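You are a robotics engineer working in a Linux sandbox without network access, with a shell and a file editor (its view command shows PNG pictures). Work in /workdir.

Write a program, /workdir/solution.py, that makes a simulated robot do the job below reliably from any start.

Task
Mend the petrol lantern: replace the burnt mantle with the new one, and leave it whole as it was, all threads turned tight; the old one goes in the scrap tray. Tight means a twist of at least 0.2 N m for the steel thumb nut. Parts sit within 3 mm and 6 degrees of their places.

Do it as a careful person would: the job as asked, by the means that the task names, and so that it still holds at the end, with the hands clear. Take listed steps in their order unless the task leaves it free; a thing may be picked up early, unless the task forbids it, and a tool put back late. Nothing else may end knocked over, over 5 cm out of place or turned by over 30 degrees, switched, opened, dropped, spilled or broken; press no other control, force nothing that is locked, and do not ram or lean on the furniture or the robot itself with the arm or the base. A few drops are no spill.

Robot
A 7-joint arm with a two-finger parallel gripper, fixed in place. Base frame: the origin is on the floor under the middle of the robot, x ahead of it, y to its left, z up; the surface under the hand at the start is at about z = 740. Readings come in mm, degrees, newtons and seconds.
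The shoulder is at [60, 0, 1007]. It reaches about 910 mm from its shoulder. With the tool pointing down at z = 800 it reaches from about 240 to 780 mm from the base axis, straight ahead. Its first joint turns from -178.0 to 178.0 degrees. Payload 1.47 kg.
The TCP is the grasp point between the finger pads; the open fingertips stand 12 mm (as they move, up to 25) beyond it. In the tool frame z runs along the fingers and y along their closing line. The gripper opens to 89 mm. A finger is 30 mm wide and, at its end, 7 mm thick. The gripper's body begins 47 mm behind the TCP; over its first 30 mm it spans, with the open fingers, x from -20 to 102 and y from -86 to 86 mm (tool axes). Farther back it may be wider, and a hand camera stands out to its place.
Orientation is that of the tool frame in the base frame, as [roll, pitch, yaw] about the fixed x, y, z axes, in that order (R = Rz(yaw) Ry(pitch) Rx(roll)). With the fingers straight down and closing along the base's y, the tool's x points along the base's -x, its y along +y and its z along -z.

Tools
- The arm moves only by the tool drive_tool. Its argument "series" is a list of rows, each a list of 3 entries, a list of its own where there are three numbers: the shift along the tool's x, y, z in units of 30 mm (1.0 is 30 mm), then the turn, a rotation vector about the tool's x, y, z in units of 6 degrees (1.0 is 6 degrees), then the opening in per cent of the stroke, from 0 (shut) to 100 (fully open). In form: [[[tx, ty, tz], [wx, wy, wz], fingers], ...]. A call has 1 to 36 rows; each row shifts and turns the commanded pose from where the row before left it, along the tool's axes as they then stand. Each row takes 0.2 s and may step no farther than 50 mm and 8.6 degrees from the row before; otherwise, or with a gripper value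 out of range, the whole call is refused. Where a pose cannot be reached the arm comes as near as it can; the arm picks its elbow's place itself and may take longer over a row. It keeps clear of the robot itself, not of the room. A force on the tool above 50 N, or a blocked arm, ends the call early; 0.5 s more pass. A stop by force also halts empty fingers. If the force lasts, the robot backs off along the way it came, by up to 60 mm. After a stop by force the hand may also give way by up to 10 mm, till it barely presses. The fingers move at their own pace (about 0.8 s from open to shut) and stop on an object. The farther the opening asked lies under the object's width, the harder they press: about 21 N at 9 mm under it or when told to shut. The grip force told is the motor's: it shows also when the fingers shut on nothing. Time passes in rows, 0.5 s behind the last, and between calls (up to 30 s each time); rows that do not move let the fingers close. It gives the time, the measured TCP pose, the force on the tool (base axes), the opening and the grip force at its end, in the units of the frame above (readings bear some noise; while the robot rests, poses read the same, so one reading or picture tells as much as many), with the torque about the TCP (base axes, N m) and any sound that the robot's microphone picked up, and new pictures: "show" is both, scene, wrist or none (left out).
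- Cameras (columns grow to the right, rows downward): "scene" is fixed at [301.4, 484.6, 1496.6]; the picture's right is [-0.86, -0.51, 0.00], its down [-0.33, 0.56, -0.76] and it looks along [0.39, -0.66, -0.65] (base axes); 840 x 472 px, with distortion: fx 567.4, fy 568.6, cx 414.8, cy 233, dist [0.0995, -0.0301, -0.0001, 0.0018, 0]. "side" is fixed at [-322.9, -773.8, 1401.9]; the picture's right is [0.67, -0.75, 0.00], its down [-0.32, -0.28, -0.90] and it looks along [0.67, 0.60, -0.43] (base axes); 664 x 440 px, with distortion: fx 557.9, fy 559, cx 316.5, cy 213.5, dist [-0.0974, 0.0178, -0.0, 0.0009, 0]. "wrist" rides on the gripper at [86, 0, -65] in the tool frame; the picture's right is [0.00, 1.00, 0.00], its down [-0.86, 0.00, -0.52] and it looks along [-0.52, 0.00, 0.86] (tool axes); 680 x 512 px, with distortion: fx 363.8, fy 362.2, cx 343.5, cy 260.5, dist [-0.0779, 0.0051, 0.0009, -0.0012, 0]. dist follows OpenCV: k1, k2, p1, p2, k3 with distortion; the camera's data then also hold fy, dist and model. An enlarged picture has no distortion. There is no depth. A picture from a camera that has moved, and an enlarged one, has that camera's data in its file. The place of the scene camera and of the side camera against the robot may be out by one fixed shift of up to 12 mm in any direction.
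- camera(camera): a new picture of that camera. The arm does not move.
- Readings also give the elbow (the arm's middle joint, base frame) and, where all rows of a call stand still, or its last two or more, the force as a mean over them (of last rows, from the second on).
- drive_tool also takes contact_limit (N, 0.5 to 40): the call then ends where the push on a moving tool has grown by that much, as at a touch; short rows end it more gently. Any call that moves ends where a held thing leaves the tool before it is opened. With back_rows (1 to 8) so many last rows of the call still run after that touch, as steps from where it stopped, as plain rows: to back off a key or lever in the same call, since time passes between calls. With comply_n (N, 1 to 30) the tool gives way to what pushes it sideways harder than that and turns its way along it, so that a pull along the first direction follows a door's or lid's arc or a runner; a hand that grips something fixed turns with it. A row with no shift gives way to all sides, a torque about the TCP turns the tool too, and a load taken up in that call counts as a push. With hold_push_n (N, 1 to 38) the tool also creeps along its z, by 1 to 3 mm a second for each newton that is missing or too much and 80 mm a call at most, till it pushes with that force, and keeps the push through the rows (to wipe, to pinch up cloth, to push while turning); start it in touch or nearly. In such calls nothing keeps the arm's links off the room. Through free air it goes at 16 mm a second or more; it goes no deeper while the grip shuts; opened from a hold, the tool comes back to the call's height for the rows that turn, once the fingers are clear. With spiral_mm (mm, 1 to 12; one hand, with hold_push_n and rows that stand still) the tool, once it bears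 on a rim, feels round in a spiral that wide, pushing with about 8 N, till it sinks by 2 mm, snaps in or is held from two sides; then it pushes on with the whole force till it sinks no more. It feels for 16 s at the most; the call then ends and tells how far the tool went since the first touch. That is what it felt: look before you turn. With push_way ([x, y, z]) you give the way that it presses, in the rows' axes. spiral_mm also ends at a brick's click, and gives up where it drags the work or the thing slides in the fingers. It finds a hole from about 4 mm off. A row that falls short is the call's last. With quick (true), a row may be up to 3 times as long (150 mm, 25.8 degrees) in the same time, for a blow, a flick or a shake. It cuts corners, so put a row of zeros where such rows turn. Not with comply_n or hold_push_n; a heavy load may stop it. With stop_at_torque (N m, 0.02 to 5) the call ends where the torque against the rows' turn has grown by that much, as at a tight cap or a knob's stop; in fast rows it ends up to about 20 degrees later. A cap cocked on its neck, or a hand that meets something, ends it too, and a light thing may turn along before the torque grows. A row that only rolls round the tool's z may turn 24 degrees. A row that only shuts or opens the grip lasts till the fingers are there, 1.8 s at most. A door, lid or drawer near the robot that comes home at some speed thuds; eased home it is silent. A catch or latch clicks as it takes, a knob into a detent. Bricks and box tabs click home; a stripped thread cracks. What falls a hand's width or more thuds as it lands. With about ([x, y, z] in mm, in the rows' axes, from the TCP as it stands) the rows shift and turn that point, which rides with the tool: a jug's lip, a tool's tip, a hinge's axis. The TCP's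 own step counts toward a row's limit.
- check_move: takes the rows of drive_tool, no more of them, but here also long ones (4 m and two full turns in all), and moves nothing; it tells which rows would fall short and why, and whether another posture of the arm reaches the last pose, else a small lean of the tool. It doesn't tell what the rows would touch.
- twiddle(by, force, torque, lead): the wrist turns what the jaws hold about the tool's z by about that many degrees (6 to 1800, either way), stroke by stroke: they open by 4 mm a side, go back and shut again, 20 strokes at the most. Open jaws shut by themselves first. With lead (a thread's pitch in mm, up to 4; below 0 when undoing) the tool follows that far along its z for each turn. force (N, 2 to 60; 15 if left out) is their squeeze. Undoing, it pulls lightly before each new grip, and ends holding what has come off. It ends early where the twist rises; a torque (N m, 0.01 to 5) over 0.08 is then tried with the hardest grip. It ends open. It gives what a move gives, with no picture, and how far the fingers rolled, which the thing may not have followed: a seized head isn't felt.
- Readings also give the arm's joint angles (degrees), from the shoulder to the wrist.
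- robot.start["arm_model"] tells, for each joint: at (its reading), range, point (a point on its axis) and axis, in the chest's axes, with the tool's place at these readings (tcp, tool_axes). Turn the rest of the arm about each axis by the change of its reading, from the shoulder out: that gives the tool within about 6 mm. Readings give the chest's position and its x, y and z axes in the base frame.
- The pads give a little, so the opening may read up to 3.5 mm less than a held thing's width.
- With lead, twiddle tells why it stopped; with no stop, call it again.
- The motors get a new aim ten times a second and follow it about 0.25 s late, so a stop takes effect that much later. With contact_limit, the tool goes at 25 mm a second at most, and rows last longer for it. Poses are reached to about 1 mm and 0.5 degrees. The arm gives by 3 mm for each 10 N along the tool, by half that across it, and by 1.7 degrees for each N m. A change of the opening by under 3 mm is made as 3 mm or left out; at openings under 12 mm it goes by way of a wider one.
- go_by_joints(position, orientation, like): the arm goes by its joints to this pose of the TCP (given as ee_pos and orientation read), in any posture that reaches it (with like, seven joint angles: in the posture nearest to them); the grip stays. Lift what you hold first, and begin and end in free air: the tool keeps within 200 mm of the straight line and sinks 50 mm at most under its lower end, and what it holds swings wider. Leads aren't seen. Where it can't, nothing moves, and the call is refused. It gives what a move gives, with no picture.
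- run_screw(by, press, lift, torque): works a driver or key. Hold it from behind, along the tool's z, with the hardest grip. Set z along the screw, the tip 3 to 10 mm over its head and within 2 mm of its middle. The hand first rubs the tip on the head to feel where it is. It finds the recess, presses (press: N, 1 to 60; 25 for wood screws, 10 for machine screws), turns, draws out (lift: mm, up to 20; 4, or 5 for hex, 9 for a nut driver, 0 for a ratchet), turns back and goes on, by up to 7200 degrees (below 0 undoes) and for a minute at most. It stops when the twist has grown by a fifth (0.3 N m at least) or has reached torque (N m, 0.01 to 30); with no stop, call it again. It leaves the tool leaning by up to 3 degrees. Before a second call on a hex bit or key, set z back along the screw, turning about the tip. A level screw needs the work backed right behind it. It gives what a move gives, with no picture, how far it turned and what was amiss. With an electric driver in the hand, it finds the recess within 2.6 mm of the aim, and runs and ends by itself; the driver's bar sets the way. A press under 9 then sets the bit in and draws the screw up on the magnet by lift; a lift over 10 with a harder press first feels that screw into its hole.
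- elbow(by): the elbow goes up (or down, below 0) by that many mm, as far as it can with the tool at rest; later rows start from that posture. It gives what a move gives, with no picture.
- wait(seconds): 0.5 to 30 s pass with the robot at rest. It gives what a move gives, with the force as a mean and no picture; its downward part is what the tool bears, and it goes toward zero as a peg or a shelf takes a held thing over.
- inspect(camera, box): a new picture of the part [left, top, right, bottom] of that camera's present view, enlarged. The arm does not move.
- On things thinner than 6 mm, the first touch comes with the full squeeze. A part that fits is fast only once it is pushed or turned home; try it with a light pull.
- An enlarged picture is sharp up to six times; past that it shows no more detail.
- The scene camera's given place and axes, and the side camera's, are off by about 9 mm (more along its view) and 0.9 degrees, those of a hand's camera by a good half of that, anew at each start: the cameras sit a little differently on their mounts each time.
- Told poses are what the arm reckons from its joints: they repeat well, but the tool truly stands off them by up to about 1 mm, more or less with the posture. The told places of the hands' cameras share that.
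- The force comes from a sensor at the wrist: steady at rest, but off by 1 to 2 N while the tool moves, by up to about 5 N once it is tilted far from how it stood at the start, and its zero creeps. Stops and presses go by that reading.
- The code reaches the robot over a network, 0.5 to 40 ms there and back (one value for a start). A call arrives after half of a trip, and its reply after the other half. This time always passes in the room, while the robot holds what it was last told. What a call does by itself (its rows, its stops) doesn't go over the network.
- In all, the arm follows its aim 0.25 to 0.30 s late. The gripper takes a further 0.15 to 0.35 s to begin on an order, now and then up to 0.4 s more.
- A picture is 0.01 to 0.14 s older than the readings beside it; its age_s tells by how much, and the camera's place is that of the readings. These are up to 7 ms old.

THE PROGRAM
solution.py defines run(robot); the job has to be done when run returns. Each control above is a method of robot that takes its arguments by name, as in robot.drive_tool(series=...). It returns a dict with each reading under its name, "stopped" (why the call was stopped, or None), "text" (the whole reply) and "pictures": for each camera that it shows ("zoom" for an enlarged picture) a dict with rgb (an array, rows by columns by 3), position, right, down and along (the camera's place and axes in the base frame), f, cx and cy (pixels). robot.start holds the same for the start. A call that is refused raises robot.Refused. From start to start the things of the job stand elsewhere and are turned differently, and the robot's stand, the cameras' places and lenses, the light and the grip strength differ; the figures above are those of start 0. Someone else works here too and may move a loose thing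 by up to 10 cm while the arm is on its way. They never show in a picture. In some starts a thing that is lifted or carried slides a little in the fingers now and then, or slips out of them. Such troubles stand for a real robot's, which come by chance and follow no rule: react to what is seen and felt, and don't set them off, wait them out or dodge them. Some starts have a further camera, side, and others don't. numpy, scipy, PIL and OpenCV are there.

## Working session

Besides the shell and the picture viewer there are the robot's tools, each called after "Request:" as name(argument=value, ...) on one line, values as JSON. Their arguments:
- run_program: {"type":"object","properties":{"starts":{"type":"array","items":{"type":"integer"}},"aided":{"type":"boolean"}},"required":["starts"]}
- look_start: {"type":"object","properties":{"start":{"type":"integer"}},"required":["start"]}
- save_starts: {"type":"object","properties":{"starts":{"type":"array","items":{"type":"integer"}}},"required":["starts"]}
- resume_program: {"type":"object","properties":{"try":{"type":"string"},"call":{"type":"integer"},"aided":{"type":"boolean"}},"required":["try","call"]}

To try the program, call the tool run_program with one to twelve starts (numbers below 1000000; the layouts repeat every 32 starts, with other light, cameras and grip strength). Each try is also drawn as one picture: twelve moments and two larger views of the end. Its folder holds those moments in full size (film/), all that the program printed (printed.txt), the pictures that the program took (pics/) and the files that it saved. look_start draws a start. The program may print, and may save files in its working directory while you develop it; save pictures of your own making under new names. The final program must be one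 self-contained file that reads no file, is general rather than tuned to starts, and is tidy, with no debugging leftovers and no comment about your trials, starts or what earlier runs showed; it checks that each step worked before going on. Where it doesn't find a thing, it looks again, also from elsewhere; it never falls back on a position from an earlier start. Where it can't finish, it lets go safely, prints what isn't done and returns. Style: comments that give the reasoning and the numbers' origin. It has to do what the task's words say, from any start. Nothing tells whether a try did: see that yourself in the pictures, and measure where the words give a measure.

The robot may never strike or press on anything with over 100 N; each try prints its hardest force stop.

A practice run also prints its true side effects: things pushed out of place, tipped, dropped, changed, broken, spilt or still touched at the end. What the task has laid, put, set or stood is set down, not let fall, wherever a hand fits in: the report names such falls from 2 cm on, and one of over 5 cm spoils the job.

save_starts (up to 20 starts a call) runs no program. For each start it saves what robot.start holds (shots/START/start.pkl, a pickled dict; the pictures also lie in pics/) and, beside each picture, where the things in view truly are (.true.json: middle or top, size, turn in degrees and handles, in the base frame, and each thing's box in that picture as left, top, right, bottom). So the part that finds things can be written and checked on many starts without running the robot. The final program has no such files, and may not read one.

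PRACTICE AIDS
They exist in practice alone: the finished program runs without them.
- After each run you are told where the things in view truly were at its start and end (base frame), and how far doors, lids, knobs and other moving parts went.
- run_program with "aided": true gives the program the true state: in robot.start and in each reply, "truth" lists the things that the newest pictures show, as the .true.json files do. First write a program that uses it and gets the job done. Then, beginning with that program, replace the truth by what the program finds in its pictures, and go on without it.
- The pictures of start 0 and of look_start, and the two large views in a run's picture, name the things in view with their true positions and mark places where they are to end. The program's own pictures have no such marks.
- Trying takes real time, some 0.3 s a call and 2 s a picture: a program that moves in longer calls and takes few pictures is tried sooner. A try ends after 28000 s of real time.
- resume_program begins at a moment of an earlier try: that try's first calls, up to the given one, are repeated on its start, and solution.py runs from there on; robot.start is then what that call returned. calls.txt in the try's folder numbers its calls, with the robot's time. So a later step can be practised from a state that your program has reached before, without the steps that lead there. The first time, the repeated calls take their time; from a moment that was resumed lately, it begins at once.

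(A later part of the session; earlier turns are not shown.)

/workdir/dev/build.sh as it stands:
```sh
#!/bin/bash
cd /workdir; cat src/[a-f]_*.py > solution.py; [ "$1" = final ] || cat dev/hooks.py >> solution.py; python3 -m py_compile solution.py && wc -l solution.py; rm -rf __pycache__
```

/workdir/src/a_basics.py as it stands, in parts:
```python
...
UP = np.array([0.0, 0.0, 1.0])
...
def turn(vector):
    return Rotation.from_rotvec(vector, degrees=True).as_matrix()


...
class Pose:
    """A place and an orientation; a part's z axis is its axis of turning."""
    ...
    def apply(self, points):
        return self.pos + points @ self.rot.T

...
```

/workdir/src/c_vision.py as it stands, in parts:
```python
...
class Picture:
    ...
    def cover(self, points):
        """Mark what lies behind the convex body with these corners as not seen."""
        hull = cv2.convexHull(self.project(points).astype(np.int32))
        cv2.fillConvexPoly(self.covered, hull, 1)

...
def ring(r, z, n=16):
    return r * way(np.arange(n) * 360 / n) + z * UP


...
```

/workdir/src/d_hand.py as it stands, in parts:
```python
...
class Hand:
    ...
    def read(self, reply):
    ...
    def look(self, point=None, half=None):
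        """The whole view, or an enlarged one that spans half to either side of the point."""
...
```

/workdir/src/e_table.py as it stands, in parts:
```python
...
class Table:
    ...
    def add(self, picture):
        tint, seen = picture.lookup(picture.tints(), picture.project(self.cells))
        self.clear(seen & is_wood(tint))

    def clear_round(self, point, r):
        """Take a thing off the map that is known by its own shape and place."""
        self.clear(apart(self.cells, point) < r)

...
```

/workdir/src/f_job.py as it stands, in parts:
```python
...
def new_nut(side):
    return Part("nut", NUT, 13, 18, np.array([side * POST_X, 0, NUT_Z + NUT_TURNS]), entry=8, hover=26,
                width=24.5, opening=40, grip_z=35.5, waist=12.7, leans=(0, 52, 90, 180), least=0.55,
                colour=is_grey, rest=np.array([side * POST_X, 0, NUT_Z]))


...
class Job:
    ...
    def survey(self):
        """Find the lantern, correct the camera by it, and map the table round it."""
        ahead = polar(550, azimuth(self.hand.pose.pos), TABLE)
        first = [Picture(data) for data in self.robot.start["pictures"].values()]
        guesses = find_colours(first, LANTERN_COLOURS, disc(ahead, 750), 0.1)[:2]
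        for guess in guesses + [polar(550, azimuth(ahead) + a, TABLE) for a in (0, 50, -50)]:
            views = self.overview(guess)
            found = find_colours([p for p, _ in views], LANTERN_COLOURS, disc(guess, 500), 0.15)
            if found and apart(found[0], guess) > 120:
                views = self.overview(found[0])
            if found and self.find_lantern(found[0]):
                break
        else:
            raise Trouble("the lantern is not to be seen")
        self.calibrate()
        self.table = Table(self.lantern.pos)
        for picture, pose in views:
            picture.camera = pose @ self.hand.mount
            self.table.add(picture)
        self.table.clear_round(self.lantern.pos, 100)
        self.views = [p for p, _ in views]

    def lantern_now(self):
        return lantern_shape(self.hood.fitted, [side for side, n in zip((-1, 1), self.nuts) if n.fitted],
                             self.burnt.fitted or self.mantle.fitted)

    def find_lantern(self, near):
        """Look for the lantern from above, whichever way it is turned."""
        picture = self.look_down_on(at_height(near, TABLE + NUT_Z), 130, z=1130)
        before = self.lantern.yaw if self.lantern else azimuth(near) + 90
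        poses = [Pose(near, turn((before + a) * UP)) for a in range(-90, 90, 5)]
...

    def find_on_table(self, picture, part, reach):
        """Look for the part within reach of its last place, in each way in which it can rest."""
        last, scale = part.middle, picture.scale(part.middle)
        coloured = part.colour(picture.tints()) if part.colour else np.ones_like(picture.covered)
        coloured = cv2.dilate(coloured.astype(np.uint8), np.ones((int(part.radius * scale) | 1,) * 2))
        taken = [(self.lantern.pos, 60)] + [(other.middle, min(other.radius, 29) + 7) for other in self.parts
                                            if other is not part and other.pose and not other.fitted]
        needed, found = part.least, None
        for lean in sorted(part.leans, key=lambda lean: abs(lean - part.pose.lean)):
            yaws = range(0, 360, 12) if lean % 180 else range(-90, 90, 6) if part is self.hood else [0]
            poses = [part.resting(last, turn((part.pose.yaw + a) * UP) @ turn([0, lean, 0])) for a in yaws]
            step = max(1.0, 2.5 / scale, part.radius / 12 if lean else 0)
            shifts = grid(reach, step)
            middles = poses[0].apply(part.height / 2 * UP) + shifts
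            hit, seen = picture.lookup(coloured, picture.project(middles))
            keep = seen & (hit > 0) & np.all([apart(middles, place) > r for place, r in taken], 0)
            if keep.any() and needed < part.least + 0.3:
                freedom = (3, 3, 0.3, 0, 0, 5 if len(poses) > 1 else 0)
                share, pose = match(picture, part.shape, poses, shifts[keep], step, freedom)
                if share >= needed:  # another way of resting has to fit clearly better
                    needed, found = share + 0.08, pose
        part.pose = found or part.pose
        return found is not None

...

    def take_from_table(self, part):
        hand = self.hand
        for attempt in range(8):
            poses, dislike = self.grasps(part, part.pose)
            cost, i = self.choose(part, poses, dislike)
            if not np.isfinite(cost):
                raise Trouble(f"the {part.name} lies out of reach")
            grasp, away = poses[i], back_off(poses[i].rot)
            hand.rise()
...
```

```bash
cd /workdir; awk '$1+0>=685 && $1+0<=790' runs/020_start24/trace.txt | grep -v "PIC\|settle\|rise" | sed 's/ F .* w / w /; s/find_on_table<//; s/take_from_table/tft/g' | cut -c1-170 | head -70
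```

```text
 686.8 grip<tft 1  369.3 -544.2 1080.0 / 180.0 -0.2 -48.3 w 39.7 q -60,37,-2,47,1,96,-13   
 689.6 travel<tft 0  226.2 -524.7 1080.0 / -179.9 -0.1 -167.9 w 39.7 q -68,15,-5,80,1,86,95   
 691.8 move<travel 8  226.0 -524.5 824.9 / -180.0 -0.2 -167.8 w 39.7 q -69,25,-4,108,2,47,94   
 691.8 FIT 71 NUT 0.11 [ 214.11 -540.76  740.  ] yaw 30.4 lean 0.0 tft<put_on
 691.8 FIT 71 NUT 0.24 [ 218.31 -537.28  745.31] yaw -126.7 lean 52.0 tft<put_on
 691.8 FIT 71 NUT 0.22 [ 223.93 -552.45  752.51] yaw 105.1 lean 90.0 tft<put_on
 691.8 FIT 71 NUT 0.19 [ 215.98 -544.51  758.  ] yaw -149.6 lean 180.0 tft<put_on
 693.5 move<tft 2  226.1 -524.5 825.3 / -180.0 -0.2 -167.8 w 39.7 q -69,25,-4,108,2,47,94   
 698.3 travel<look_down_on 0  226.0 -524.9 1080.3 / -179.8 -31.1 -72.7 w 39.7 q -69,-8,-3,119,-1,38,1   
 698.3 FIT 72 NUT 0.49 [ 216.99 -548.42  740.01] yaw 30.4 lean 0.0 seek<tft
 698.3 FIT 72 NUT 0.72 [ 223.92 -554.21  745.32] yaw 156.9 lean 52.0 seek<tft
 698.3 FIT 72 NUT 0.57 [ 345.07 -508.14  752.49] yaw 128.1 lean 90.0 seek<tft
 698.3 FIT 72 NUT 0.53 [ 218.01 -551.91  758.  ] yaw -149.6 lean 180.0 seek<tft
 698.3 CHOOSE nut 0.0 of it dislike 0.0 [ 208.3  -547.56  771.45] rel 52 tilt 40 tft<put_on<screw_on
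 702.4 grip<tft 1  225.9 -524.8 1079.8 / -179.8 -31.1 -72.7 w 39.7 q -69,-8,-3,120,-1,38,1   
 704.8 travel<tft 0  192.5 -541.7 1080.1 / -179.9 -40.1 -23.1 w 39.7 q -70,1,-19,107,43,61,-84   
 707.0 move<travel 8  191.9 -540.3 818.3 / -179.8 -40.0 -23.2 w 39.7 q -72,24,-15,120,73,42,-121   
 707.0 FIT 73 NUT 0.64 [ 223.16 -552.5   745.33] yaw 165.3 lean 52.0 tft<put_on
 707.0 FIT 73 NUT 0.28 [ 218.01 -559.79  752.5 ] yaw 167.7 lean 90.0 tft<put_on
 707.0 FIT 73 NUT 0.38 [ 213.6  -550.23  740.  ] yaw 156.9 lean 0.0 tft<put_on
 707.0 FIT 73 NUT 0.41 [ 214.04 -549.83  758.  ] yaw -23.1 lean 180.0 tft<put_on
 711.0 move<tft 11 [4] 206.8 -547.3 772.1 / -179.9 -40.0 -23.1 w 39.7 q -72,31,-12,116,80,40,-126   
 711.0 FIT 74 NUT 0.49 [ 222.19 -554.9   745.32] yaw 156.2 lean 52.0 tft<put_on
 711.0 FIT 74 NUT 0.33 [ 210.95 -548.    752.5 ] yaw -36.7 lean 90.0 tft<put_on
 711.0 FIT 74 NUT 0.43 [ 214.28 -551.12  740.  ] yaw 165.3 lean 0.0 tft<put_on
 711.0 FIT 74 NUT 0.40 [ 218.93 -550.87  757.99] yaw -14.7 lean 180.0 tft<put_on
 713.2 move<tft 5  191.0 -540.0 818.3 / -179.8 -40.0 -23.2 w 39.7 q -71,23,-15,120,74,42,-121   
 717.7 travel<look_down_on 0  216.6 -550.6 1079.6 / 180.0 -30.9 -74.2 w 39.7 q -61,-4,-13,115,-2,38,1   
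 717.7 FIT 75 NUT 0.47 [ 147.15 -540.94  740.  ] yaw 165.3 lean 0.0 seek<tft
 717.7 FIT 75 NUT 0.71 [ 223.68 -553.6   745.33] yaw 156.4 lean 52.0 seek<tft
 717.7 FIT 75 NUT 0.50 [ 362.64 -503.56  752.49] yaw 130.9 lean 90.0 seek<tft
 717.7 FIT 75 NUT 0.53 [ 145.84 -539.95  758.  ] yaw -14.7 lean 180.0 seek<tft
 717.7 CHOOSE nut 0.0 of it dislike 0.0 [ 210.   -547.62  771.67] rel 51 tilt 30 tft<put_on<screw_on
 721.1 grip<tft 1  216.3 -550.7 1079.6 / 180.0 -30.9 -74.2 w 39.7 q -61,-4,-13,115,-2,38,1   
 723.3 travel<tft 0  197.8 -542.2 1080.1 / -179.9 -30.2 -23.6 w 39.7 q -82,3,-3,102,30,63,-73   
 725.5 move<travel 8  197.6 -542.1 819.8 / -179.9 -30.1 -23.7 w 39.7 q -84,22,3,119,51,32,-100   
 725.5 FIT 76 NUT 0.57 [ 223.04 -552.71  745.32] yaw 165.5 lean 52.0 tft<put_on
 725.5 FIT 76 NUT 0.29 [ 221.32 -556.27  752.5 ] yaw 170.2 lean 90.0 tft<put_on
 725.5 FIT 76 NUT 0.38 [ 214.53 -552.48  739.99] yaw 156.4 lean 0.0 tft<put_on
 725.5 FIT 76 NUT 0.50 [ 214.09 -551.44  758.  ] yaw -23.6 lean 180.0 tft<put_on
 729.7 move<tft 11 [4] 209.3 -548.0 771.3 / -179.9 -30.1 -23.6 w 39.7 q -84,30,5,116,56,27,-105   
 729.7 FIT 77 NUT 0.72 [ 223.01 -553.53  745.3 ] yaw 163.2 lean 52.0 tft<put_on
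 729.7 FIT 77 NUT 0.38 [ 210.09 -548.34  752.5 ] yaw -49.8 lean 90.0 tft<put_on
 729.7 FIT 77 NUT 0.39 [ 217.51 -549.47  740.  ] yaw 165.5 lean 0.0 tft<put_on
 729.7 FIT 77 NUT 0.48 [ 216.81 -547.12  758.01] yaw -14.5 lean 180.0 tft<put_on
 731.8 grip<close_on 1  209.2 -548.1 771.5 / -179.9 -30.1 -23.7 w 24.8 q -84,30,5,116,56,27,-105    | nut (217, -552, 751) y13 t50
 731.8 FIT 78 NUT 0.60 [ 223.   -554.58  745.3 ] yaw 156.1 lean 52.0 measure_grasp<tft<put_on
 733.6 shift<tft 6  197.2 -542.9 819.6 / -179.9 -30.1 -23.7 w 24.8 q -84,22,2,119,51,32,-100    | nut (205, -546, 799) y13 t50
 733.6 CHOOSE nut 1.0 of it dislike 1.0 [ 209.72 -478.22  768.14] rel -11 tilt 22 park<put_on<screw_on
 738.4 travel<park 0  210.2 -487.9 1080.1 / -179.9 21.8 -83.6 w 24.8 q -75,31,1,55,3,116,10    | nut (209, -476, 1061) y-58 t2
 740.5 move<travel 8  210.4 -487.4 816.6 / -179.9 21.8 -83.6 w 24.8 q -73,35,-2,92,5,74,7    | nut (209, -476, 797) y-58 t2
 742.9 move<set_down 9 [4] 209.5 -478.3 782.8 / -179.9 21.8 -83.6 w 24.8 q -74,36,0,96,4,69,8    | nut (209, -467, 764) y-58 t2
 746.2 shift<lower 18 [3] 210.2 -477.2 768.3 / -179.9 21.8 -83.6 w 24.8 q -74,37,0,97,4,68,7 STOP 14: limited; the commanded pose now lies on t   | nut (209, -466, 749) y
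 747.3 grip<release 1  210.1 -477.2 768.3 / -179.9 21.8 -83.6 w 39.9 q -74,37,0,97,4,68,7    | nut (209, -466, 749) y-58 t0
 748.9 move<set_down 5  210.8 -487.2 818.2 / -179.9 21.8 -83.6 w 39.9 q -74,34,0,92,4,75,8   
 748.9 CHOOSE nut 0.1 of it dislike 0.1 [ 208.57 -466.1   775.5 ] rel -12 tilt 0 tft<put_on<screw_on
 751.8 grip<tft 1  209.4 -487.6 1079.6 / -179.9 21.8 -83.6 w 39.9 q -73,30,-3,55,5,116,9   
 753.4 travel<tft 0  208.2 -466.6 1080.0 / 180.0 0.0 -83.8 w 39.9 q -69,2,-3,96,0,82,11   
 755.5 move<travel 8  209.0 -465.6 824.9 / 180.0 0.1 -83.8 w 39.9 q -70,15,-2,123,1,42,11   
 755.5 FIT 79 NUT 0.83 [ 208.8  -465.09  740.03] yaw 96.1 lean 0.0 tft<put_on
 758.5 move<tft 11 [4] 208.5 -465.3 775.3 / 180.0 0.1 -83.8 w 39.9 q -70,21,-3,124,2,34,10   
 758.5 FIT 80 NUT 0.93 [ 208.75 -465.08  740.1 ] yaw 96.1 lean 0.0 tft<put_on
 760.0 grip<close_on 1  208.4 -465.1 775.2 / 180.0 0.1 -84.1 w 24.8 q -70,21,-3,124,2,34,10    | nut (209, -466, 749) y-58 t1
 760.0 FIT 81 NUT 0.94 [ 208.13 -465.11  740.14] yaw 96.1 lean 0.0 measure_grasp<tft<put_on
 761.9 shift<tft 6  208.2 -465.3 825.4 / 180.0 0.1 -84.1 w 24.8 q -69,15,-3,123,1,42,11    | nut (209, -466, 799) y-58 t1
 765.8 travel<insert 0  324.6 -565.1 1080.9 / 179.9 0.0 -103.5 w 24.8 q -64,37,-2,47,1,97,38    | nut (325, -565, 1055) y-82 t1
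 767.1 move<travel 4  335.0 -589.0 998.5 / 179.9 0.1 -103.5 w 24.8 q -64,39,-2,56,1,85,38    | nut (335, -589, 973) y-81 t1
 767.1 FIT 82 NUT 0.82 [ 334.71 -588.92  963.44] yaw 76.7 lean 0.1 measure_held<insert<put_on
 767.1 FIT 82 NUT 0.79 [ 334.9  -588.33  962.99] yaw 76.7 lean 0.7 measure_held<insert<put_on
 767.1 FIT 82 LANTERN 0.67 [ 374.54 -554.29  739.89] yaw 41.5 lean 0.0 sight_lantern<insert<put_on
```

```bash
cd /workdir; python3 - <<'E'
p='src/f_job.py'; s=open(p).read()
def rep(a,b):
    global s
    assert s.count(a)==1,(s.count(a),a)
    s=s.replace(a,b)
rep("leans=(0, 52, 90, 180)","leans=(0, 50, 90, 180)")
rep('''    def find_on_table(self, picture, part, reach):
        """Look for the part within reach of its last place, in each way in which it can rest."""
''','''    def find_on_table(self, picture, part, reach):
        """Look for the part within reach of its last place, in each way in which it can rest."""
''')
rep('''        needed, found = part.least, None
''','''        # The wider the search, the better some other thing may fit by chance.
        needed, found = part.least - (0.1 if reach < 10 else 0), None
''')
rep('''                freedom = (3, 3, 0.3, 0, 0, 5 if len(poses) > 1 else 0)
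''','''                freedom = (3, 3, 0.3, *[0.9 * bool(lean % 90)] * 2, 5 * (len(poses) > 1))
''')
rep('''                self.table.add(picture)
                part.pose = Pose(place, turn(part.pose.yaw * UP) if part.pose else np.eye(3))
                if self.find_on_table(picture, part, 170):
                    self.table.clear_round(part.middle, 28)
                    return
''','''                self.table.add(picture)
                picture.cover(self.lantern.apply(np.vstack([ring(74, 0), ring(74, 70), ring(62, 112)])))
                for _ in range(3):
                    part.pose = Pose(place, turn(part.pose.yaw * UP) if part.pose else np.eye(3))
                    if not self.find_on_table(picture, part, 170):
                        break
                    # An enlarged picture tells the part from what only looks like it from afar.
                    if self.find_on_table(self.hand.look(part.middle, part.radius + 45), part, 10):
                        self.table.clear_round(part.middle, 28)
                        return
                    picture.cover(part.middle + ring(15, 0))
''')
open(p,'w').write(s)
E
dev/build.sh
```

```text
1541 solution.py
```

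Request:
run_program(starts=[4,6,9,10,11,12,15,16,17,19,20,21], aided=true)

```text
start 4: the program ran to its end; ended at 785 s after 486 calls; force stops 0; side effects: none; picture: runs/021_start4/film.png
truly, at the start (base frame, mm): red petrol lantern middle [384.0, -525.0, 843.0], turned -128.0 degrees; new mantle middle [274.0, -578.0, 763.0], turned -43.0 degrees; glass globe middle [384.0, -525.0, 886.0], turned -128.0 degrees; lantern hood middle [384.0, -525.0, 953.0], turned -128.0 degrees; steel thumb nut middle [416.0, -484.0, 941.0], turned -128.0 degrees; steel thumb nut middle [351.0, -567.0, 941.0], turned -128.0 degrees; burnt mantle middle [384.0, -525.0, 882.0], turned -128.0 degrees; lamp scrap top [530.0, -403.0, 744.0], turned -135.0 degrees
truly, at the end (base frame, mm): red petrol lantern middle [384.0, -525.0, 843.0], turned -128.0 degrees; new mantle middle [384.0, -526.0, 882.0], turned 16.0 degrees; glass globe middle [385.0, -525.0, 886.0], turned -133.0 degrees; lantern hood middle [384.0, -525.0, 953.0], turned -128.0 degrees; steel thumb nut middle [416.0, -483.0, 941.0], turned -155.0 degrees; steel thumb nut middle [351.0, -567.0, 941.0], turned 144.0 degrees; burnt mantle middle [531.0, -403.0, 767.0], turned 66.0 degrees; lamp scrap top [530.0, -403.0, 744.0], turned -135.0 degrees; scrap tray middle [530.0, -403.0, 754.0], turned -135.0 degrees; mantle block middle [219.0, -658.0, 756.0], turned -135.0 degrees; lantern leaflet middle [656.0, -711.0, 873.0], turned -127.0 degrees
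The hood slipped out of the fingers.
A nut is tightened with 0.28 N m.
A nut is tightened with 0.34 N m.
The lantern is mended.

start 6: the program ran to its end; ended at 436 s after 253 calls; force stops 0; side effects: none; picture: runs/021_start6/film.png
truly, at the start (base frame, mm): red petrol lantern middle [262.0, -472.0, 843.0], turned 177.0 degrees; new mantle middle [335.0, -625.0, 763.0], turned 64.0 degrees; glass globe middle [262.0, -472.0, 886.0], turned 177.0 degrees; lantern hood middle [262.0, -472.0, 953.0], turned 177.0 degrees; steel thumb nut middle [315.0, -475.0, 941.0], turned 177.0 degrees; steel thumb nut middle [209.0, -470.0, 941.0], turned 177.0 degrees; burnt mantle middle [262.0, -472.0, 882.0], turned 177.0 degrees; lamp scrap top [460.0, -403.0, 744.0], turned -135.0 degrees; scrap tray middle [460.0, -403.0, 754.0], turned -135.0 degrees
truly, at the end (base frame, mm): red petrol lantern middle [262.0, -472.0, 843.0], turned 177.0 degrees; new mantle middle [335.0, -625.0, 763.0], turned 64.0 degrees; glass globe middle [261.0, -472.0, 886.0], turned 168.0 degrees; lantern hood middle [404.0, -206.0, 764.0], turned 177.0 degrees; steel thumb nut middle [331.0, -334.0, 749.0], turned -38.0 degrees; steel thumb nut middle [113.0, -427.0, 749.0], turned 38.0 degrees; burnt mantle middle [262.0, -472.0, 882.0], turned 176.0 degrees; lamp scrap top [460.0, -403.0, 744.0], turned -135.0 degrees; scrap tray middle [460.0, -403.0, 754.0], turned -135.0 degrees; mantle block middle [148.0, -658.0, 756.0], turned -135.0 degrees
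The globe slipped out of the fingers.
Stopped: the jaws do not get round the burnt mantle. Not done: put the burnt mantle in the tray; put the new mantle on; put the globe on; put the hood on; screw the first nut on; screw the second nut on; put the lantern back in its place; check the lantern.

start 9: the program ran to its end; ended at 889 s after 596 calls; force stops 0; side effects: none; picture: runs/021_start9/film.png
truly, at the start (base frame, mm): red petrol lantern middle [523.0, -454.0, 843.0], turned -156.0 degrees; new mantle middle [364.0, -479.0, 763.0], turned -56.0 degrees; glass globe middle [523.0, -454.0, 886.0], turned -156.0 degrees; lantern hood middle [523.0, -454.0, 953.0], turned -156.0 degrees; steel thumb nut middle [572.0, -432.0, 941.0], turned -156.0 degrees; steel thumb nut middle [475.0, -476.0, 941.0], turned -156.0 degrees; burnt mantle middle [523.0, -454.0, 882.0], turned -156.0 degrees; lamp scrap top [636.0, -297.0, 744.0], turned -135.0 degrees
truly, at the end (base frame, mm): red petrol lantern middle [524.0, -453.0, 843.0], turned -156.0 degrees; new mantle middle [524.0, -453.0, 882.0], turned -35.0 degrees; glass globe middle [523.0, -454.0, 886.0], turned -87.0 degrees; lantern hood middle [524.0, -453.0, 953.0], turned -156.0 degrees; steel thumb nut middle [572.0, -432.0, 941.0], turned 7.0 degrees; steel thumb nut middle [475.0, -475.0, 941.0], turned 172.0 degrees; burnt mantle middle [636.0, -294.0, 767.0], turned -106.0 degrees; lamp scrap top [636.0, -297.0, 744.0], turned -135.0 degrees; lantern leaflet middle [716.0, -645.0, 873.0], turned -120.0 degrees; scrap tray middle [636.0, -297.0, 754.0], turned -135.0 degrees; mantle block middle [325.0, -552.0, 756.0], turned -135.0 degrees
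A nut is tightened with 0.29 N m.
A nut is tightened with 0.28 N m.
The lantern is mended.

start 10: the program ran to its end; ended at 971 s after 428 calls; force stops 0; side effects: none; picture: runs/021_start10/film.png
truly, at the start (base frame, mm): red petrol lantern middle [389.0, -507.0, 843.0], turned 170.0 degrees; new mantle middle [180.0, -546.0, 763.0], turned 174.0 degrees; glass globe middle [389.0, -507.0, 886.0], turned 170.0 degrees; lantern hood middle [389.0, -507.0, 953.0], turned 170.0 degrees; steel thumb nut middle [441.0, -517.0, 941.0], turned 170.0 degrees; steel thumb nut middle [337.0, -498.0, 941.0], turned 170.0 degrees; burnt mantle middle [389.0, -507.0, 882.0], turned 170.0 degrees; lamp scrap top [530.0, -332.0, 744.0], turned -135.0 degrees; mantle block middle [219.0, -587.0, 756.0], turned -135.0 degrees
truly, at the end (base frame, mm): red petrol lantern middle [402.0, -502.0, 843.0], turned 170.0 degrees; new mantle middle [403.0, -502.0, 882.0], turned 165.0 degrees; glass globe middle [402.0, -502.0, 886.0], turned 146.0 degrees; lantern hood middle [403.0, -502.0, 953.0], turned 170.0 degrees; steel thumb nut middle [388.0, -278.0, 749.0], turned -159.0 degrees; steel thumb nut middle [353.0, -373.0, 753.0], turned -110.0 degrees; burnt mantle middle [527.0, -336.0, 767.0], turned -70.0 degrees; lamp scrap top [530.0, -332.0, 744.0], turned -135.0 degrees; lantern leaflet middle [604.0, -666.0, 873.0], turned -133.0 degrees; scrap tray middle [530.0, -332.0, 754.0], turned -135.0 degrees
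The nut slipped out of the fingers.
Stopped: the nut is not to be found. Not done: screw the first nut on; screw the second nut on; put the lantern back in its place; check the lantern.

start 11: the program ran to its end; ended at 736 s after 457 calls; force stops 0; side effects: none; picture: runs/021_start11/film.png
truly, at the start (base frame, mm): red petrol lantern middle [596.0, -92.0, 843.0], turned -55.0 degrees; new mantle middle [458.0, -230.0, 763.0], turned -43.0 degrees; glass globe middle [596.0, -92.0, 886.0], turned -55.0 degrees; lantern hood middle [596.0, -92.0, 953.0], turned -55.0 degrees; steel thumb nut middle [566.0, -49.0, 941.0], turned -55.0 degrees; steel thumb nut middle [627.0, -135.0, 941.0], turned -55.0 degrees; burnt mantle middle [596.0, -92.0, 882.0], turned -55.0 degrees; lamp scrap top [560.0, 140.0, 744.0], turned -90.0 degrees
truly, at the end (base frame, mm): red petrol lantern middle [596.0, -92.0, 843.0], turned -55.0 degrees; new mantle middle [597.0, -93.0, 882.0], turned -39.0 degrees; glass globe middle [597.0, -92.0, 886.0], turned -50.0 degrees; lantern hood middle [596.0, -92.0, 953.0], turned -55.0 degrees; steel thumb nut middle [566.0, -49.0, 941.0], turned 67.0 degrees; steel thumb nut middle [627.0, -136.0, 941.0], turned -58.0 degrees; burnt mantle middle [561.0, 137.0, 767.0], turned 110.0 degrees; lamp scrap top [560.0, 140.0, 744.0], turned -90.0 degrees; lantern leaflet middle [870.0, -43.0, 873.0], turned -96.0 degrees; mantle block middle [520.0, -260.0, 756.0], turned -90.0 degrees; scrap tray middle [560.0, 140.0, 754.0], turned -90.0 degrees
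A nut is tightened with 0.30 N m.
A nut is tightened with 0.29 N m.
The lantern is mended.

start 12: the program ran to its end; ended at 790 s after 504 calls; force stops 0; side effects: none; picture: runs/021_start12/film.png
truly, at the start (base frame, mm): red petrol lantern middle [369.0, -518.0, 843.0], turned 178.0 degrees; new mantle middle [142.0, -695.0, 763.0], turned 14.0 degrees; glass globe middle [369.0, -518.0, 886.0], turned 178.0 degrees; lantern hood middle [369.0, -518.0, 953.0], turned 178.0 degrees; steel thumb nut middle [422.0, -520.0, 941.0], turned 178.0 degrees; steel thumb nut middle [316.0, -516.0, 941.0], turned 178.0 degrees; burnt mantle middle [369.0, -518.0, 882.0], turned 178.0 degrees; lamp scrap top [530.0, -403.0, 744.0], turned -135.0 degrees; scrap tray middle [530.0, -403.0, 754.0], turned -135.0 degrees
truly, at the end (base frame, mm): red petrol lantern middle [372.0, -517.0, 843.0], turned 177.0 degrees; new mantle middle [372.0, -517.0, 882.0], turned 62.0 degrees; glass globe middle [372.0, -518.0, 886.0], turned 172.0 degrees; lantern hood middle [372.0, -517.0, 953.0], turned 178.0 degrees; steel thumb nut middle [425.0, -519.0, 941.0], turned -148.0 degrees; steel thumb nut middle [319.0, -515.0, 941.0], turned -36.0 degrees; burnt mantle middle [525.0, -399.0, 767.0], turned -107.0 degrees; lamp scrap top [530.0, -403.0, 744.0], turned -135.0 degrees; lantern leaflet middle [627.0, -606.0, 873.0], turned -133.0 degrees; scrap tray middle [530.0, -403.0, 754.0], turned -135.0 degrees; mantle block middle [219.0, -658.0, 756.0], turned -135.0 degrees
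A nut is tightened with 0.30 N m.
A nut is tightened with 0.29 N m.
The lantern is mended.

start 15: the program ran to its end; ended at 865 s after 582 calls; force stops 0; side effects: none; picture: runs/021_start15/film.png
truly, at the start (base frame, mm): red petrol lantern middle [388.0, -463.0, 843.0], turned -147.0 degrees; new mantle middle [284.0, -780.0, 763.0], turned 144.0 degrees; glass globe middle [388.0, -463.0, 886.0], turned -147.0 degrees; lantern hood middle [388.0, -463.0, 953.0], turned -147.0 degrees; steel thumb nut middle [432.0, -434.0, 941.0], turned -147.0 degrees; steel thumb nut middle [343.0, -492.0, 941.0], turned -147.0 degrees; burnt mantle middle [388.0, -463.0, 882.0], turned -147.0 degrees; lamp scrap top [636.0, -438.0, 744.0], turned -135.0 degrees
truly, at the end (base frame, mm): red petrol lantern middle [388.0, -463.0, 843.0], turned -148.0 degrees; new mantle middle [388.0, -463.0, 882.0], turned -50.0 degrees; glass globe middle [388.0, -464.0, 886.0], turned -62.0 degrees; lantern hood middle [387.0, -463.0, 953.0], turned -148.0 degrees; steel thumb nut middle [432.0, -435.0, 941.0], turned -29.0 degrees; steel thumb nut middle [343.0, -491.0, 941.0], turned 177.0 degrees; burnt mantle middle [642.0, -439.0, 767.0], turned -117.0 degrees; lamp scrap top [637.0, -439.0, 744.0], turned -135.0 degrees; mantle block middle [325.0, -693.0, 756.0], turned -135.0 degrees; scrap tray middle [637.0, -439.0, 754.0], turned -135.0 degrees
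The hood slipped out of the fingers.
A nut is tightened with 0.27 N m.
A nut is tightened with 0.28 N m.
The lantern is mended.

start 16: the program ran to its end; ended at 775 s after 497 calls; force stops 0; side effects: none; picture: runs/021_start16/film.png
truly, at the start (base frame, mm): red petrol lantern middle [403.0, -466.0, 843.0], turned -146.0 degrees; new mantle middle [400.0, -627.0, 763.0], turned -47.0 degrees; glass globe middle [403.0, -466.0, 886.0], turned -146.0 degrees; lantern hood middle [403.0, -466.0, 953.0], turned -146.0 degrees; steel thumb nut middle [447.0, -436.0, 941.0], turned -146.0 degrees; steel thumb nut middle [360.0, -496.0, 941.0], turned -146.0 degrees; burnt mantle middle [403.0, -466.0, 882.0], turned -146.0 degrees; lamp scrap top [601.0, -332.0, 744.0], turned -135.0 degrees
truly, at the end (base frame, mm): red petrol lantern middle [402.0, -463.0, 843.0], turned -144.0 degrees; new mantle middle [403.0, -463.0, 882.0], turned 38.0 degrees; glass globe middle [403.0, -464.0, 886.0], turned -48.0 degrees; lantern hood middle [403.0, -462.0, 953.0], turned -145.0 degrees; steel thumb nut middle [445.0, -432.0, 941.0], turned 31.0 degrees; steel thumb nut middle [359.0, -494.0, 941.0], turned 45.0 degrees; burnt mantle middle [599.0, -333.0, 767.0], turned 66.0 degrees; lamp scrap top [601.0, -332.0, 744.0], turned -135.0 degrees; lantern leaflet middle [592.0, -656.0, 873.0], turned -130.0 degrees; mantle block middle [290.0, -587.0, 756.0], turned -135.0 degrees; scrap tray middle [601.0, -332.0, 754.0], turned -135.0 degrees
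A nut is tightened with 0.30 N m.
A nut is tightened with 0.32 N m.
The lantern is mended.

start 17: the program ran to its end; ended at 741 s after 471 calls; force stops 0; side effects: none; picture: runs/021_start17/film.png
truly, at the start (base frame, mm): red petrol lantern middle [417.0, -488.0, 843.0], turned -140.0 degrees; new mantle middle [193.0, -684.0, 763.0], turned -168.0 degrees; glass globe middle [417.0, -488.0, 886.0], turned -140.0 degrees; lantern hood middle [417.0, -488.0, 953.0], turned -140.0 degrees; steel thumb nut middle [458.0, -454.0, 941.0], turned -140.0 degrees; steel thumb nut middle [377.0, -521.0, 941.0], turned -140.0 degrees; burnt mantle middle [417.0, -488.0, 882.0], turned -140.0 degrees; lamp scrap top [566.0, -368.0, 744.0], turned -135.0 degrees; scrap tray middle [566.0, -368.0, 754.0], turned -135.0 degrees
truly, at the end (base frame, mm): red petrol lantern middle [417.0, -487.0, 843.0], turned -140.0 degrees; new mantle middle [418.0, -488.0, 882.0], turned 170.0 degrees; glass globe middle [418.0, -488.0, 886.0], turned -149.0 degrees; lantern hood middle [418.0, -487.0, 953.0], turned -140.0 degrees; steel thumb nut middle [458.0, -454.0, 941.0], turned -108.0 degrees; steel thumb nut middle [376.0, -521.0, 941.0], turned -44.0 degrees; burnt mantle middle [568.0, -365.0, 767.0], turned -6.0 degrees; lamp scrap top [566.0, -368.0, 744.0], turned -135.0 degrees; scrap tray middle [566.0, -368.0, 754.0], turned -135.0 degrees; mantle block middle [255.0, -622.0, 756.0], turned -135.0 degrees; lantern leaflet middle [754.0, -587.0, 873.0], turned -123.0 degrees
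A nut is tightened with 0.31 N m.
A nut is tightened with 0.31 N m.
The lantern is mended.

start 19: the program ran to its end; ended at 773 s after 517 calls; force stops 0; side effects: none; picture: runs/021_start19/film.png
truly, at the start (base frame, mm): red petrol lantern middle [482.0, -463.0, 843.0], turned -122.0 degrees; new mantle middle [269.0, -515.0, 763.0], turned 17.0 degrees; glass globe middle [482.0, -463.0, 886.0], turned -122.0 degrees; lantern hood middle [482.0, -463.0, 953.0], turned -122.0 degrees; steel thumb nut middle [509.0, -418.0, 941.0], turned -122.0 degrees; steel thumb nut middle [454.0, -508.0, 941.0], turned -122.0 degrees; burnt mantle middle [482.0, -463.0, 882.0], turned -122.0 degrees; lamp scrap top [601.0, -332.0, 744.0], turned -135.0 degrees; mantle block middle [290.0, -587.0, 756.0], turned -135.0 degrees
truly, at the end (base frame, mm): red petrol lantern middle [482.0, -463.0, 843.0], turned -121.0 degrees; new mantle middle [482.0, -463.0, 882.0], turned 2.0 degrees; glass globe middle [482.0, -464.0, 886.0], turned -160.0 degrees; lantern hood middle [482.0, -463.0, 953.0], turned -121.0 degrees; steel thumb nut middle [509.0, -417.0, 941.0], turned -152.0 degrees; steel thumb nut middle [454.0, -508.0, 941.0], turned -14.0 degrees; burnt mantle middle [603.0, -327.0, 767.0], turned -2.0 degrees; lamp scrap top [601.0, -332.0, 744.0], turned -135.0 degrees; lantern leaflet middle [728.0, -591.0, 873.0], turned -151.0 degrees; scrap tray middle [601.0, -332.0, 754.0], turned -135.0 degrees; mantle block middle [290.0, -587.0, 756.0], turned -135.0 degrees
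A nut is tightened with 0.29 N m.
A nut is tightened with 0.32 N m.
The lantern is mended.

start 20: the program ran to its end; ended at 768 s after 473 calls; force stops 0; side effects: none; picture: runs/021_start20/film.png
truly, at the start (base frame, mm): red petrol lantern middle [357.0, -468.0, 843.0], turned -143.0 degrees; new mantle middle [288.0, -657.0, 763.0], turned -60.0 degrees; glass globe middle [357.0, -468.0, 886.0], turned -143.0 degrees; lantern hood middle [357.0, -468.0, 953.0], turned -143.0 degrees; steel thumb nut middle [400.0, -436.0, 941.0], turned -143.0 degrees; steel thumb nut middle [315.0, -500.0, 941.0], turned -143.0 degrees; burnt mantle middle [357.0, -468.0, 882.0], turned -143.0 degrees; lamp scrap top [530.0, -332.0, 744.0], turned -135.0 degrees
truly, at the end (base frame, mm): red petrol lantern middle [358.0, -468.0, 843.0], turned -143.0 degrees; new mantle middle [358.0, -468.0, 882.0], turned -95.0 degrees; glass globe middle [358.0, -468.0, 886.0], turned -154.0 degrees; lantern hood middle [357.0, -468.0, 953.0], turned -142.0 degrees; steel thumb nut middle [400.0, -435.0, 941.0], turned -159.0 degrees; steel thumb nut middle [315.0, -500.0, 941.0], turned -50.0 degrees; burnt mantle middle [529.0, -336.0, 767.0], turned -23.0 degrees; lamp scrap top [530.0, -332.0, 744.0], turned -135.0 degrees; mantle block middle [219.0, -587.0, 756.0], turned -135.0 degrees; scrap tray middle [530.0, -332.0, 754.0], turned -135.0 degrees
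A nut is tightened with 0.30 N m.
A nut is tightened with 0.29 N m.
The lantern is mended.

start 21: the program ran to its end; ended at 751 s after 507 calls; force stops 0; side effects: none; picture: runs/021_start21/film.png
truly, at the start (base frame, mm): red petrol lantern middle [337.0, -545.0, 843.0], turned -154.0 degrees; new mantle middle [215.0, -666.0, 763.0], turned 59.0 degrees; glass globe middle [337.0, -545.0, 886.0], turned -154.0 degrees; lantern hood middle [337.0, -545.0, 953.0], turned -154.0 degrees; steel thumb nut middle [385.0, -522.0, 941.0], turned -154.0 degrees; steel thumb nut middle [290.0, -568.0, 941.0], turned -154.0 degrees; burnt mantle middle [337.0, -545.0, 882.0], turned -154.0 degrees; lamp scrap top [495.0, -368.0, 744.0], turned -135.0 degrees
truly, at the end (base frame, mm): red petrol lantern middle [337.0, -544.0, 843.0], turned -154.0 degrees; new mantle middle [338.0, -544.0, 882.0], turned 97.0 degrees; glass globe middle [338.0, -544.0, 886.0], turned -116.0 degrees; lantern hood middle [338.0, -544.0, 953.0], turned -154.0 degrees; steel thumb nut middle [385.0, -521.0, 941.0], turned -10.0 degrees; steel thumb nut middle [289.0, -567.0, 941.0], turned 53.0 degrees; burnt mantle middle [496.0, -367.0, 767.0], turned 147.0 degrees; lamp scrap top [495.0, -368.0, 744.0], turned -135.0 degrees; lantern leaflet middle [564.0, -649.0, 873.0], turned -130.0 degrees; mantle block middle [184.0, -622.0, 756.0], turned -135.0 degrees; scrap tray middle [495.0, -368.0, 754.0], turned -135.0 degrees
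A nut is tightened with 0.29 N m.
A nut is tightened with 0.30 N m.
The lantern is mended.
```

```bash
cd /workdir; cat > dev/drop.sh <<'E'
#!/bin/bash
# dev/drop.sh RUN before after
f=/workdir/runs/$1/trace.txt
for n in $(grep -n "left the" $f | cut -d: -f1); do sed -n "$((n-${2:-2})),$((n+${3:-10}))p" $f | grep -v PIC | sed 's/ F .* w / w /; s/ q [-0-9,]*//; s/take_from_table/tft/g; s/the held thing left the tool; the commande/DROP/; s/find_on_table/fot/; s/find_dropped/fd/' | cut -c1-190; done
E
chmod +x dev/drop.sh; for s in 4 6 10 15; do echo == $s; dev/drop.sh 021_start$s 2 12; done
```

```text
== 4
 296.1 grip<close_on 1  383.3 -524.6 981.1 / -179.9 0.0 -37.7 w 41.6   
 298.6 shift<lift_out 10 [12] 383.2 -524.5 1001.6 / -179.9 0.0 -37.7 w 41.6    | hood (383, -525, 973) y-128 t0
 299.9 shift<lift_out 3  383.3 -524.0 1028.0 / -179.9 0.0 -37.7 w 0.0 STOP 3: DROP   | hood (383, -526, 953) y-128 t0
 301.0 move<rise 3  383.3 -523.7 1080.0 / -179.9 0.0 -37.7 w 0.0   
 302.6 grip<fd 1  383.3 -523.7 1080.0 / -179.9 0.0 -37.7 w 59.9   
 303.4 travel<find_on_lantern 0  383.1 -524.9 1079.6 / -179.9 0.0 -37.7 w 59.9   
 304.5 move<travel 3  383.4 -524.8 1030.8 / -179.9 0.0 -37.7 w 59.9   
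 304.5 FIT 36 HOOD 0.79 [ 383.77 -525.14  928.38] yaw 52.8 lean 0.1 find_on_lantern<fd<take_off
 306.2 grip<reach_into_lantern 1  383.5 -524.8 1030.9 / -179.9 0.0 -37.7 w 59.9   
 307.4 move<rise 3  383.2 -524.5 1080.0 / -179.9 0.0 -37.7 w 59.9   
 308.1 travel<reach_into_lantern 0  384.2 -525.5 1079.7 / -179.9 0.0 -37.7 w 59.9   
 309.2 move<travel 3  383.2 -525.0 1025.7 / -179.9 0.0 -37.7 w 59.9   
 309.2 FIT 37 LANTERN 0.62 [ 383.39 -525.04  739.68] yaw 52.1 lean 0.0 sight_lantern<reach_into_lantern<lift_off
== 6
 326.2 shift<lift_out 6  261.3 -471.3 995.9 / 180.0 0.1 -38.0 w 57.2    | globe (262, -472, 961) y177 t0
 326.2 CHOOSE globe 1.9 of it dislike 1.9 [  90.1 -549.2  816.2] rel 49 tilt 0 park<take_off
 327.6 move<rise 4  261.3 -471.3 1081.0 / -180.0 -0.1 -38.1 w 43.9 STOP 4: DROP {'heard': 'thud'} ['heard: thud'] | globe (264, -491, 895) y175 t42 | burnt mantle (262, -473, 883) y176 t4
 328.8 grip<fd 1  261.2 -471.1 1081.0 / -180.0 0.0 -38.1 w 77.9   
 329.6 travel<find_on_lantern 0  262.6 -471.1 1079.9 / -180.0 0.0 -38.0 w 77.9   
 330.9 move<travel 4  262.1 -471.5 971.0 / -179.9 0.0 -38.1 w 77.9   
 330.9 FIT 37 GLOBE 0.13 [ 256.48 -465.76  844.8 ] yaw -3.0 lean 1.6 find_on_lantern<fd<take_off
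 332.5 move<rise 4  261.9 -471.6 1080.8 / -180.0 -0.1 -38.1 w 77.9   
 334.1 travel<look_down_on 0  261.7 -471.8 1080.7 / -179.8 -31.1 -67.1 w 77.9   
 334.1 FIT 38 GLOBE 0.28 [ 175.62 -623.26  739.99] yaw -3.1 lean 0.0 fot<seek<fd
 334.1 FIT 38 GLOBE 0.27 [ 100.87 -541.47  768.99] yaw -51.2 lean 90.0 fot<seek<fd
 346.0 travel<look_down_on 0  432.3 -470.7 1080.0 / -180.0 -31.1 -51.8 w 77.9   
== 10
 521.4 FIT 58 NUT 0.91 [ 336.24 -367.51  740.12] yaw -80.2 lean 0.0 measure_grasp<tft<put_on
 523.1 shift<tft 6  336.8 -368.2 826.1 / 179.9 0.0 84.1 w 0.0 STOP 6: DROP   | nut (353, -373, 753) y-110 t90
 525.2 move<rise 8  337.0 -367.9 1080.4 / 179.9 0.0 84.1 w 0.0   
 526.5 grip<fd 1  337.0 -367.9 1080.2 / 179.9 0.0 84.1 w 40.0   
 530.0 travel<look_down_on 0  337.0 -368.3 1080.9 / 179.9 -22.0 -52.8 w 40.0   
 530.0 FIT 59 NUT 0.35 [ 353.8  -370.35  739.99] yaw -80.2 lean 0.0 fot<seek<fd
 530.0 FIT 59 NUT 0.40 [ 366.35 -369.63  745.17] yaw -173.2 lean 49.9 fot<seek<fd
 530.0 FIT 59 NUT 0.62 [ 342.73 -370.11  752.5 ] yaw -20.2 lean 90.0 fot<seek<fd
 530.0 FIT 59 NUT 0.33 [ 355.24 -370.    758.  ] yaw 99.8 lean 180.0 fot<seek<fd
 530.0 FIT 60 NUT 0.57 [ 342.61 -370.89  752.5 ] yaw -20.5 lean 90.0 fot<seek<fd
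 530.0 FIT 60 NUT 0.29 [ 345.73 -384.92  745.17] yaw 52.5 lean 50.0 fot<seek<fd
 530.0 FIT 60 NUT 0.37 [ 353.71 -375.5   740.  ] yaw -20.2 lean 0.0 fot<seek<fd
== 15
 485.7 FIT 52 HOOD 0.84 [ 596.3  -224.24  739.96] yaw 32.8 lean 0.0 measure_grasp<tft<put_on
 487.6 shift<tft 6  596.5 -224.3 842.0 / 179.9 0.1 -57.0 w 41.5    | hood (597, -224, 814) y-147 t0
 489.1 move<rise 7  596.2 -224.3 986.4 / 179.9 0.1 -57.0 w 0.0 STOP 4: DROP {'heard': 'thud'} ['heard: thud'] | hood (591, -220, 764) y-142 t0
 490.4 move<rise 4  596.1 -224.3 1080.7 / 179.9 0.1 -57.0 w 0.0   
 492.0 grip<fd 1  596.1 -224.3 1080.4 / 179.9 0.1 -57.0 w 59.8   
 493.7 travel<look_down_on 0  596.6 -224.1 1079.8 / -179.9 -30.8 -22.7 w 59.8   
 493.7 FIT 53 HOOD 0.93 [ 590.43 -219.05  739.89] yaw 37.6 lean 0.0 fot<seek<fd
 493.7 FIT 54 HOOD 0.90 [ 590.43 -219.38  739.71] yaw 37.6 lean 0.0 fot<seek<fd
 493.7 CHOOSE hood 0.1 of it dislike 0.1 [ 590.43 -219.38  791.71] rel -30 tilt 0 tft<put_on
 513.4 grip<tft 1  596.6 -224.2 1080.1 / -179.9 -30.8 -22.8 w 59.8   
 515.1 travel<tft 0  590.4 -219.2 1080.4 / -179.9 0.0 -52.5 w 59.8   
 517.1 move<travel 7  590.1 -219.1 841.5 / -179.9 0.1 -52.5 w 59.8   
```

```bash
cd /workdir; awk '$1+0>=346 && $1+0<=440' runs/021_start6/trace.txt | grep -v "PIC\|settle\|rise\|travel" | sed 's/ F .* w / w /; s/ q [-0-9,]*//; s/find_on_table/fot/; s/take_from_table/tft/g' | cut -c1-170 | head -24; python3 dev/ov.py 021_start6 2 37:raw 38:raw
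```

```text
 346.0 FIT 39 GLOBE 0.31 [ 453.63 -449.5   740.  ] yaw -3.1 lean 0.0 fot<seek<find_dropped
 346.0 FIT 39 GLOBE 0.36 [ 476.3  -395.83  768.99] yaw -135.0 lean 90.0 fot<seek<find_dropped
 361.1 FIT 40 GLOBE 0.11 [ 409.33 -400.89  739.99] yaw -3.1 lean 0.0 fot<seek<find_dropped
 361.1 FIT 40 GLOBE 0.51 [ 491.08 -408.78  769.  ] yaw 130.0 lean 90.0 fot<seek<find_dropped
 361.1 FIT 41 GLOBE 0.30 [ 485.24 -413.04  769.01] yaw 134.8 lean 90.0 fot<seek<find_dropped
 361.1 FIT 41 GLOBE 0.14 [ 457.78 -368.91  740.  ] yaw 130.0 lean 0.0 fot<seek<find_dropped
 361.1 FIT 40 GLOBE 0.22 [ 458.13 -359.4   740.  ] yaw 130.0 lean 0.0 fot<seek<find_dropped
 361.1 FIT 40 GLOBE 0.38 [ 452.38 -443.14  769.  ] yaw 133.2 lean 90.0 fot<seek<find_dropped
 361.1 FIT 42 GLOBE 0.43 [ 456.61 -441.91  768.99] yaw 135.0 lean 90.0 fot<seek<find_dropped
 361.1 FIT 42 GLOBE 0.23 [ 415.22 -407.02  740.  ] yaw 133.2 lean 0.0 fot<seek<find_dropped
 389.9 grip<reach_into_lantern 1  346.6 -324.4 1079.6 / 180.0 -16.4 -48.4 w 46.1   
 393.8 FIT 43 LANTERN 0.68 [ 261.79 -471.41  739.7 ] yaw -3.0 lean 0.0 sight_lantern<reach_into_lantern<lift_off
 396.5 move<reach_into_lantern 10 [4] 263.2 -472.2 941.9 / -179.9 -0.2 -38.1 w 47.2 STOP 4: limited; the commanded pose now lies on th   | globe (272, -483, 895) y171 t31
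 398.1 move<reach_into_lantern 2  259.6 -470.7 948.3 / -179.8 0.1 -38.1 w 48.1    | globe (268, -486, 895) y171 t31 | burnt mantle (262, -472, 882) y176 t0
 398.8 grip<reach_into_lantern 1  259.6 -470.7 948.3 / -179.8 0.1 -38.1 w 48.1   
 403.6 FIT 44 LANTERN 0.74 [ 261.74 -471.52  739.84] yaw -3.0 lean 0.0 sight_lantern<reach_into_lantern<lift_off
 408.4 move<reach_into_lantern 11 [4] 261.4 -472.2 951.4 / -180.0 0.1 -38.4 w 36.4 STOP 2: limited; the commanded pose now lies on th   | globe (263, -471, 886) y168 t0
 409.3 move<reach_into_lantern 2  261.9 -469.9 949.8 / -179.8 0.1 -37.9 w 46.4    | globe (262, -471, 886) y168 t0
 410.1 grip<reach_into_lantern 1  261.9 -469.9 949.8 / -179.8 0.1 -37.9 w 46.4   
 414.0 FIT 45 LANTERN 0.74 [ 261.76 -471.33  739.97] yaw -2.9 lean 0.0 sight_lantern<reach_into_lantern<lift_off
 419.4 move<reach_into_lantern 11 [4] 261.1 -470.3 950.2 / -179.9 -0.1 -38.2 w 47.5 STOP 1: limited; the commanded pose now lies on th   | globe (261, -473, 886) y168 t0
 420.9 move<reach_into_lantern 2  261.5 -471.8 950.2 / 180.0 0.3 -38.0 w 46.1    | globe (263, -472, 886) y168 t0
 421.6 grip<reach_into_lantern 1  261.5 -471.8 950.2 / 180.0 0.3 -38.0 w 46.1   
 425.6 FIT 46 LANTERN 0.73 [ 261.57 -471.32  739.89] yaw -2.8 lean 0.0 sight_lantern<reach_into_lantern<lift_off
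```

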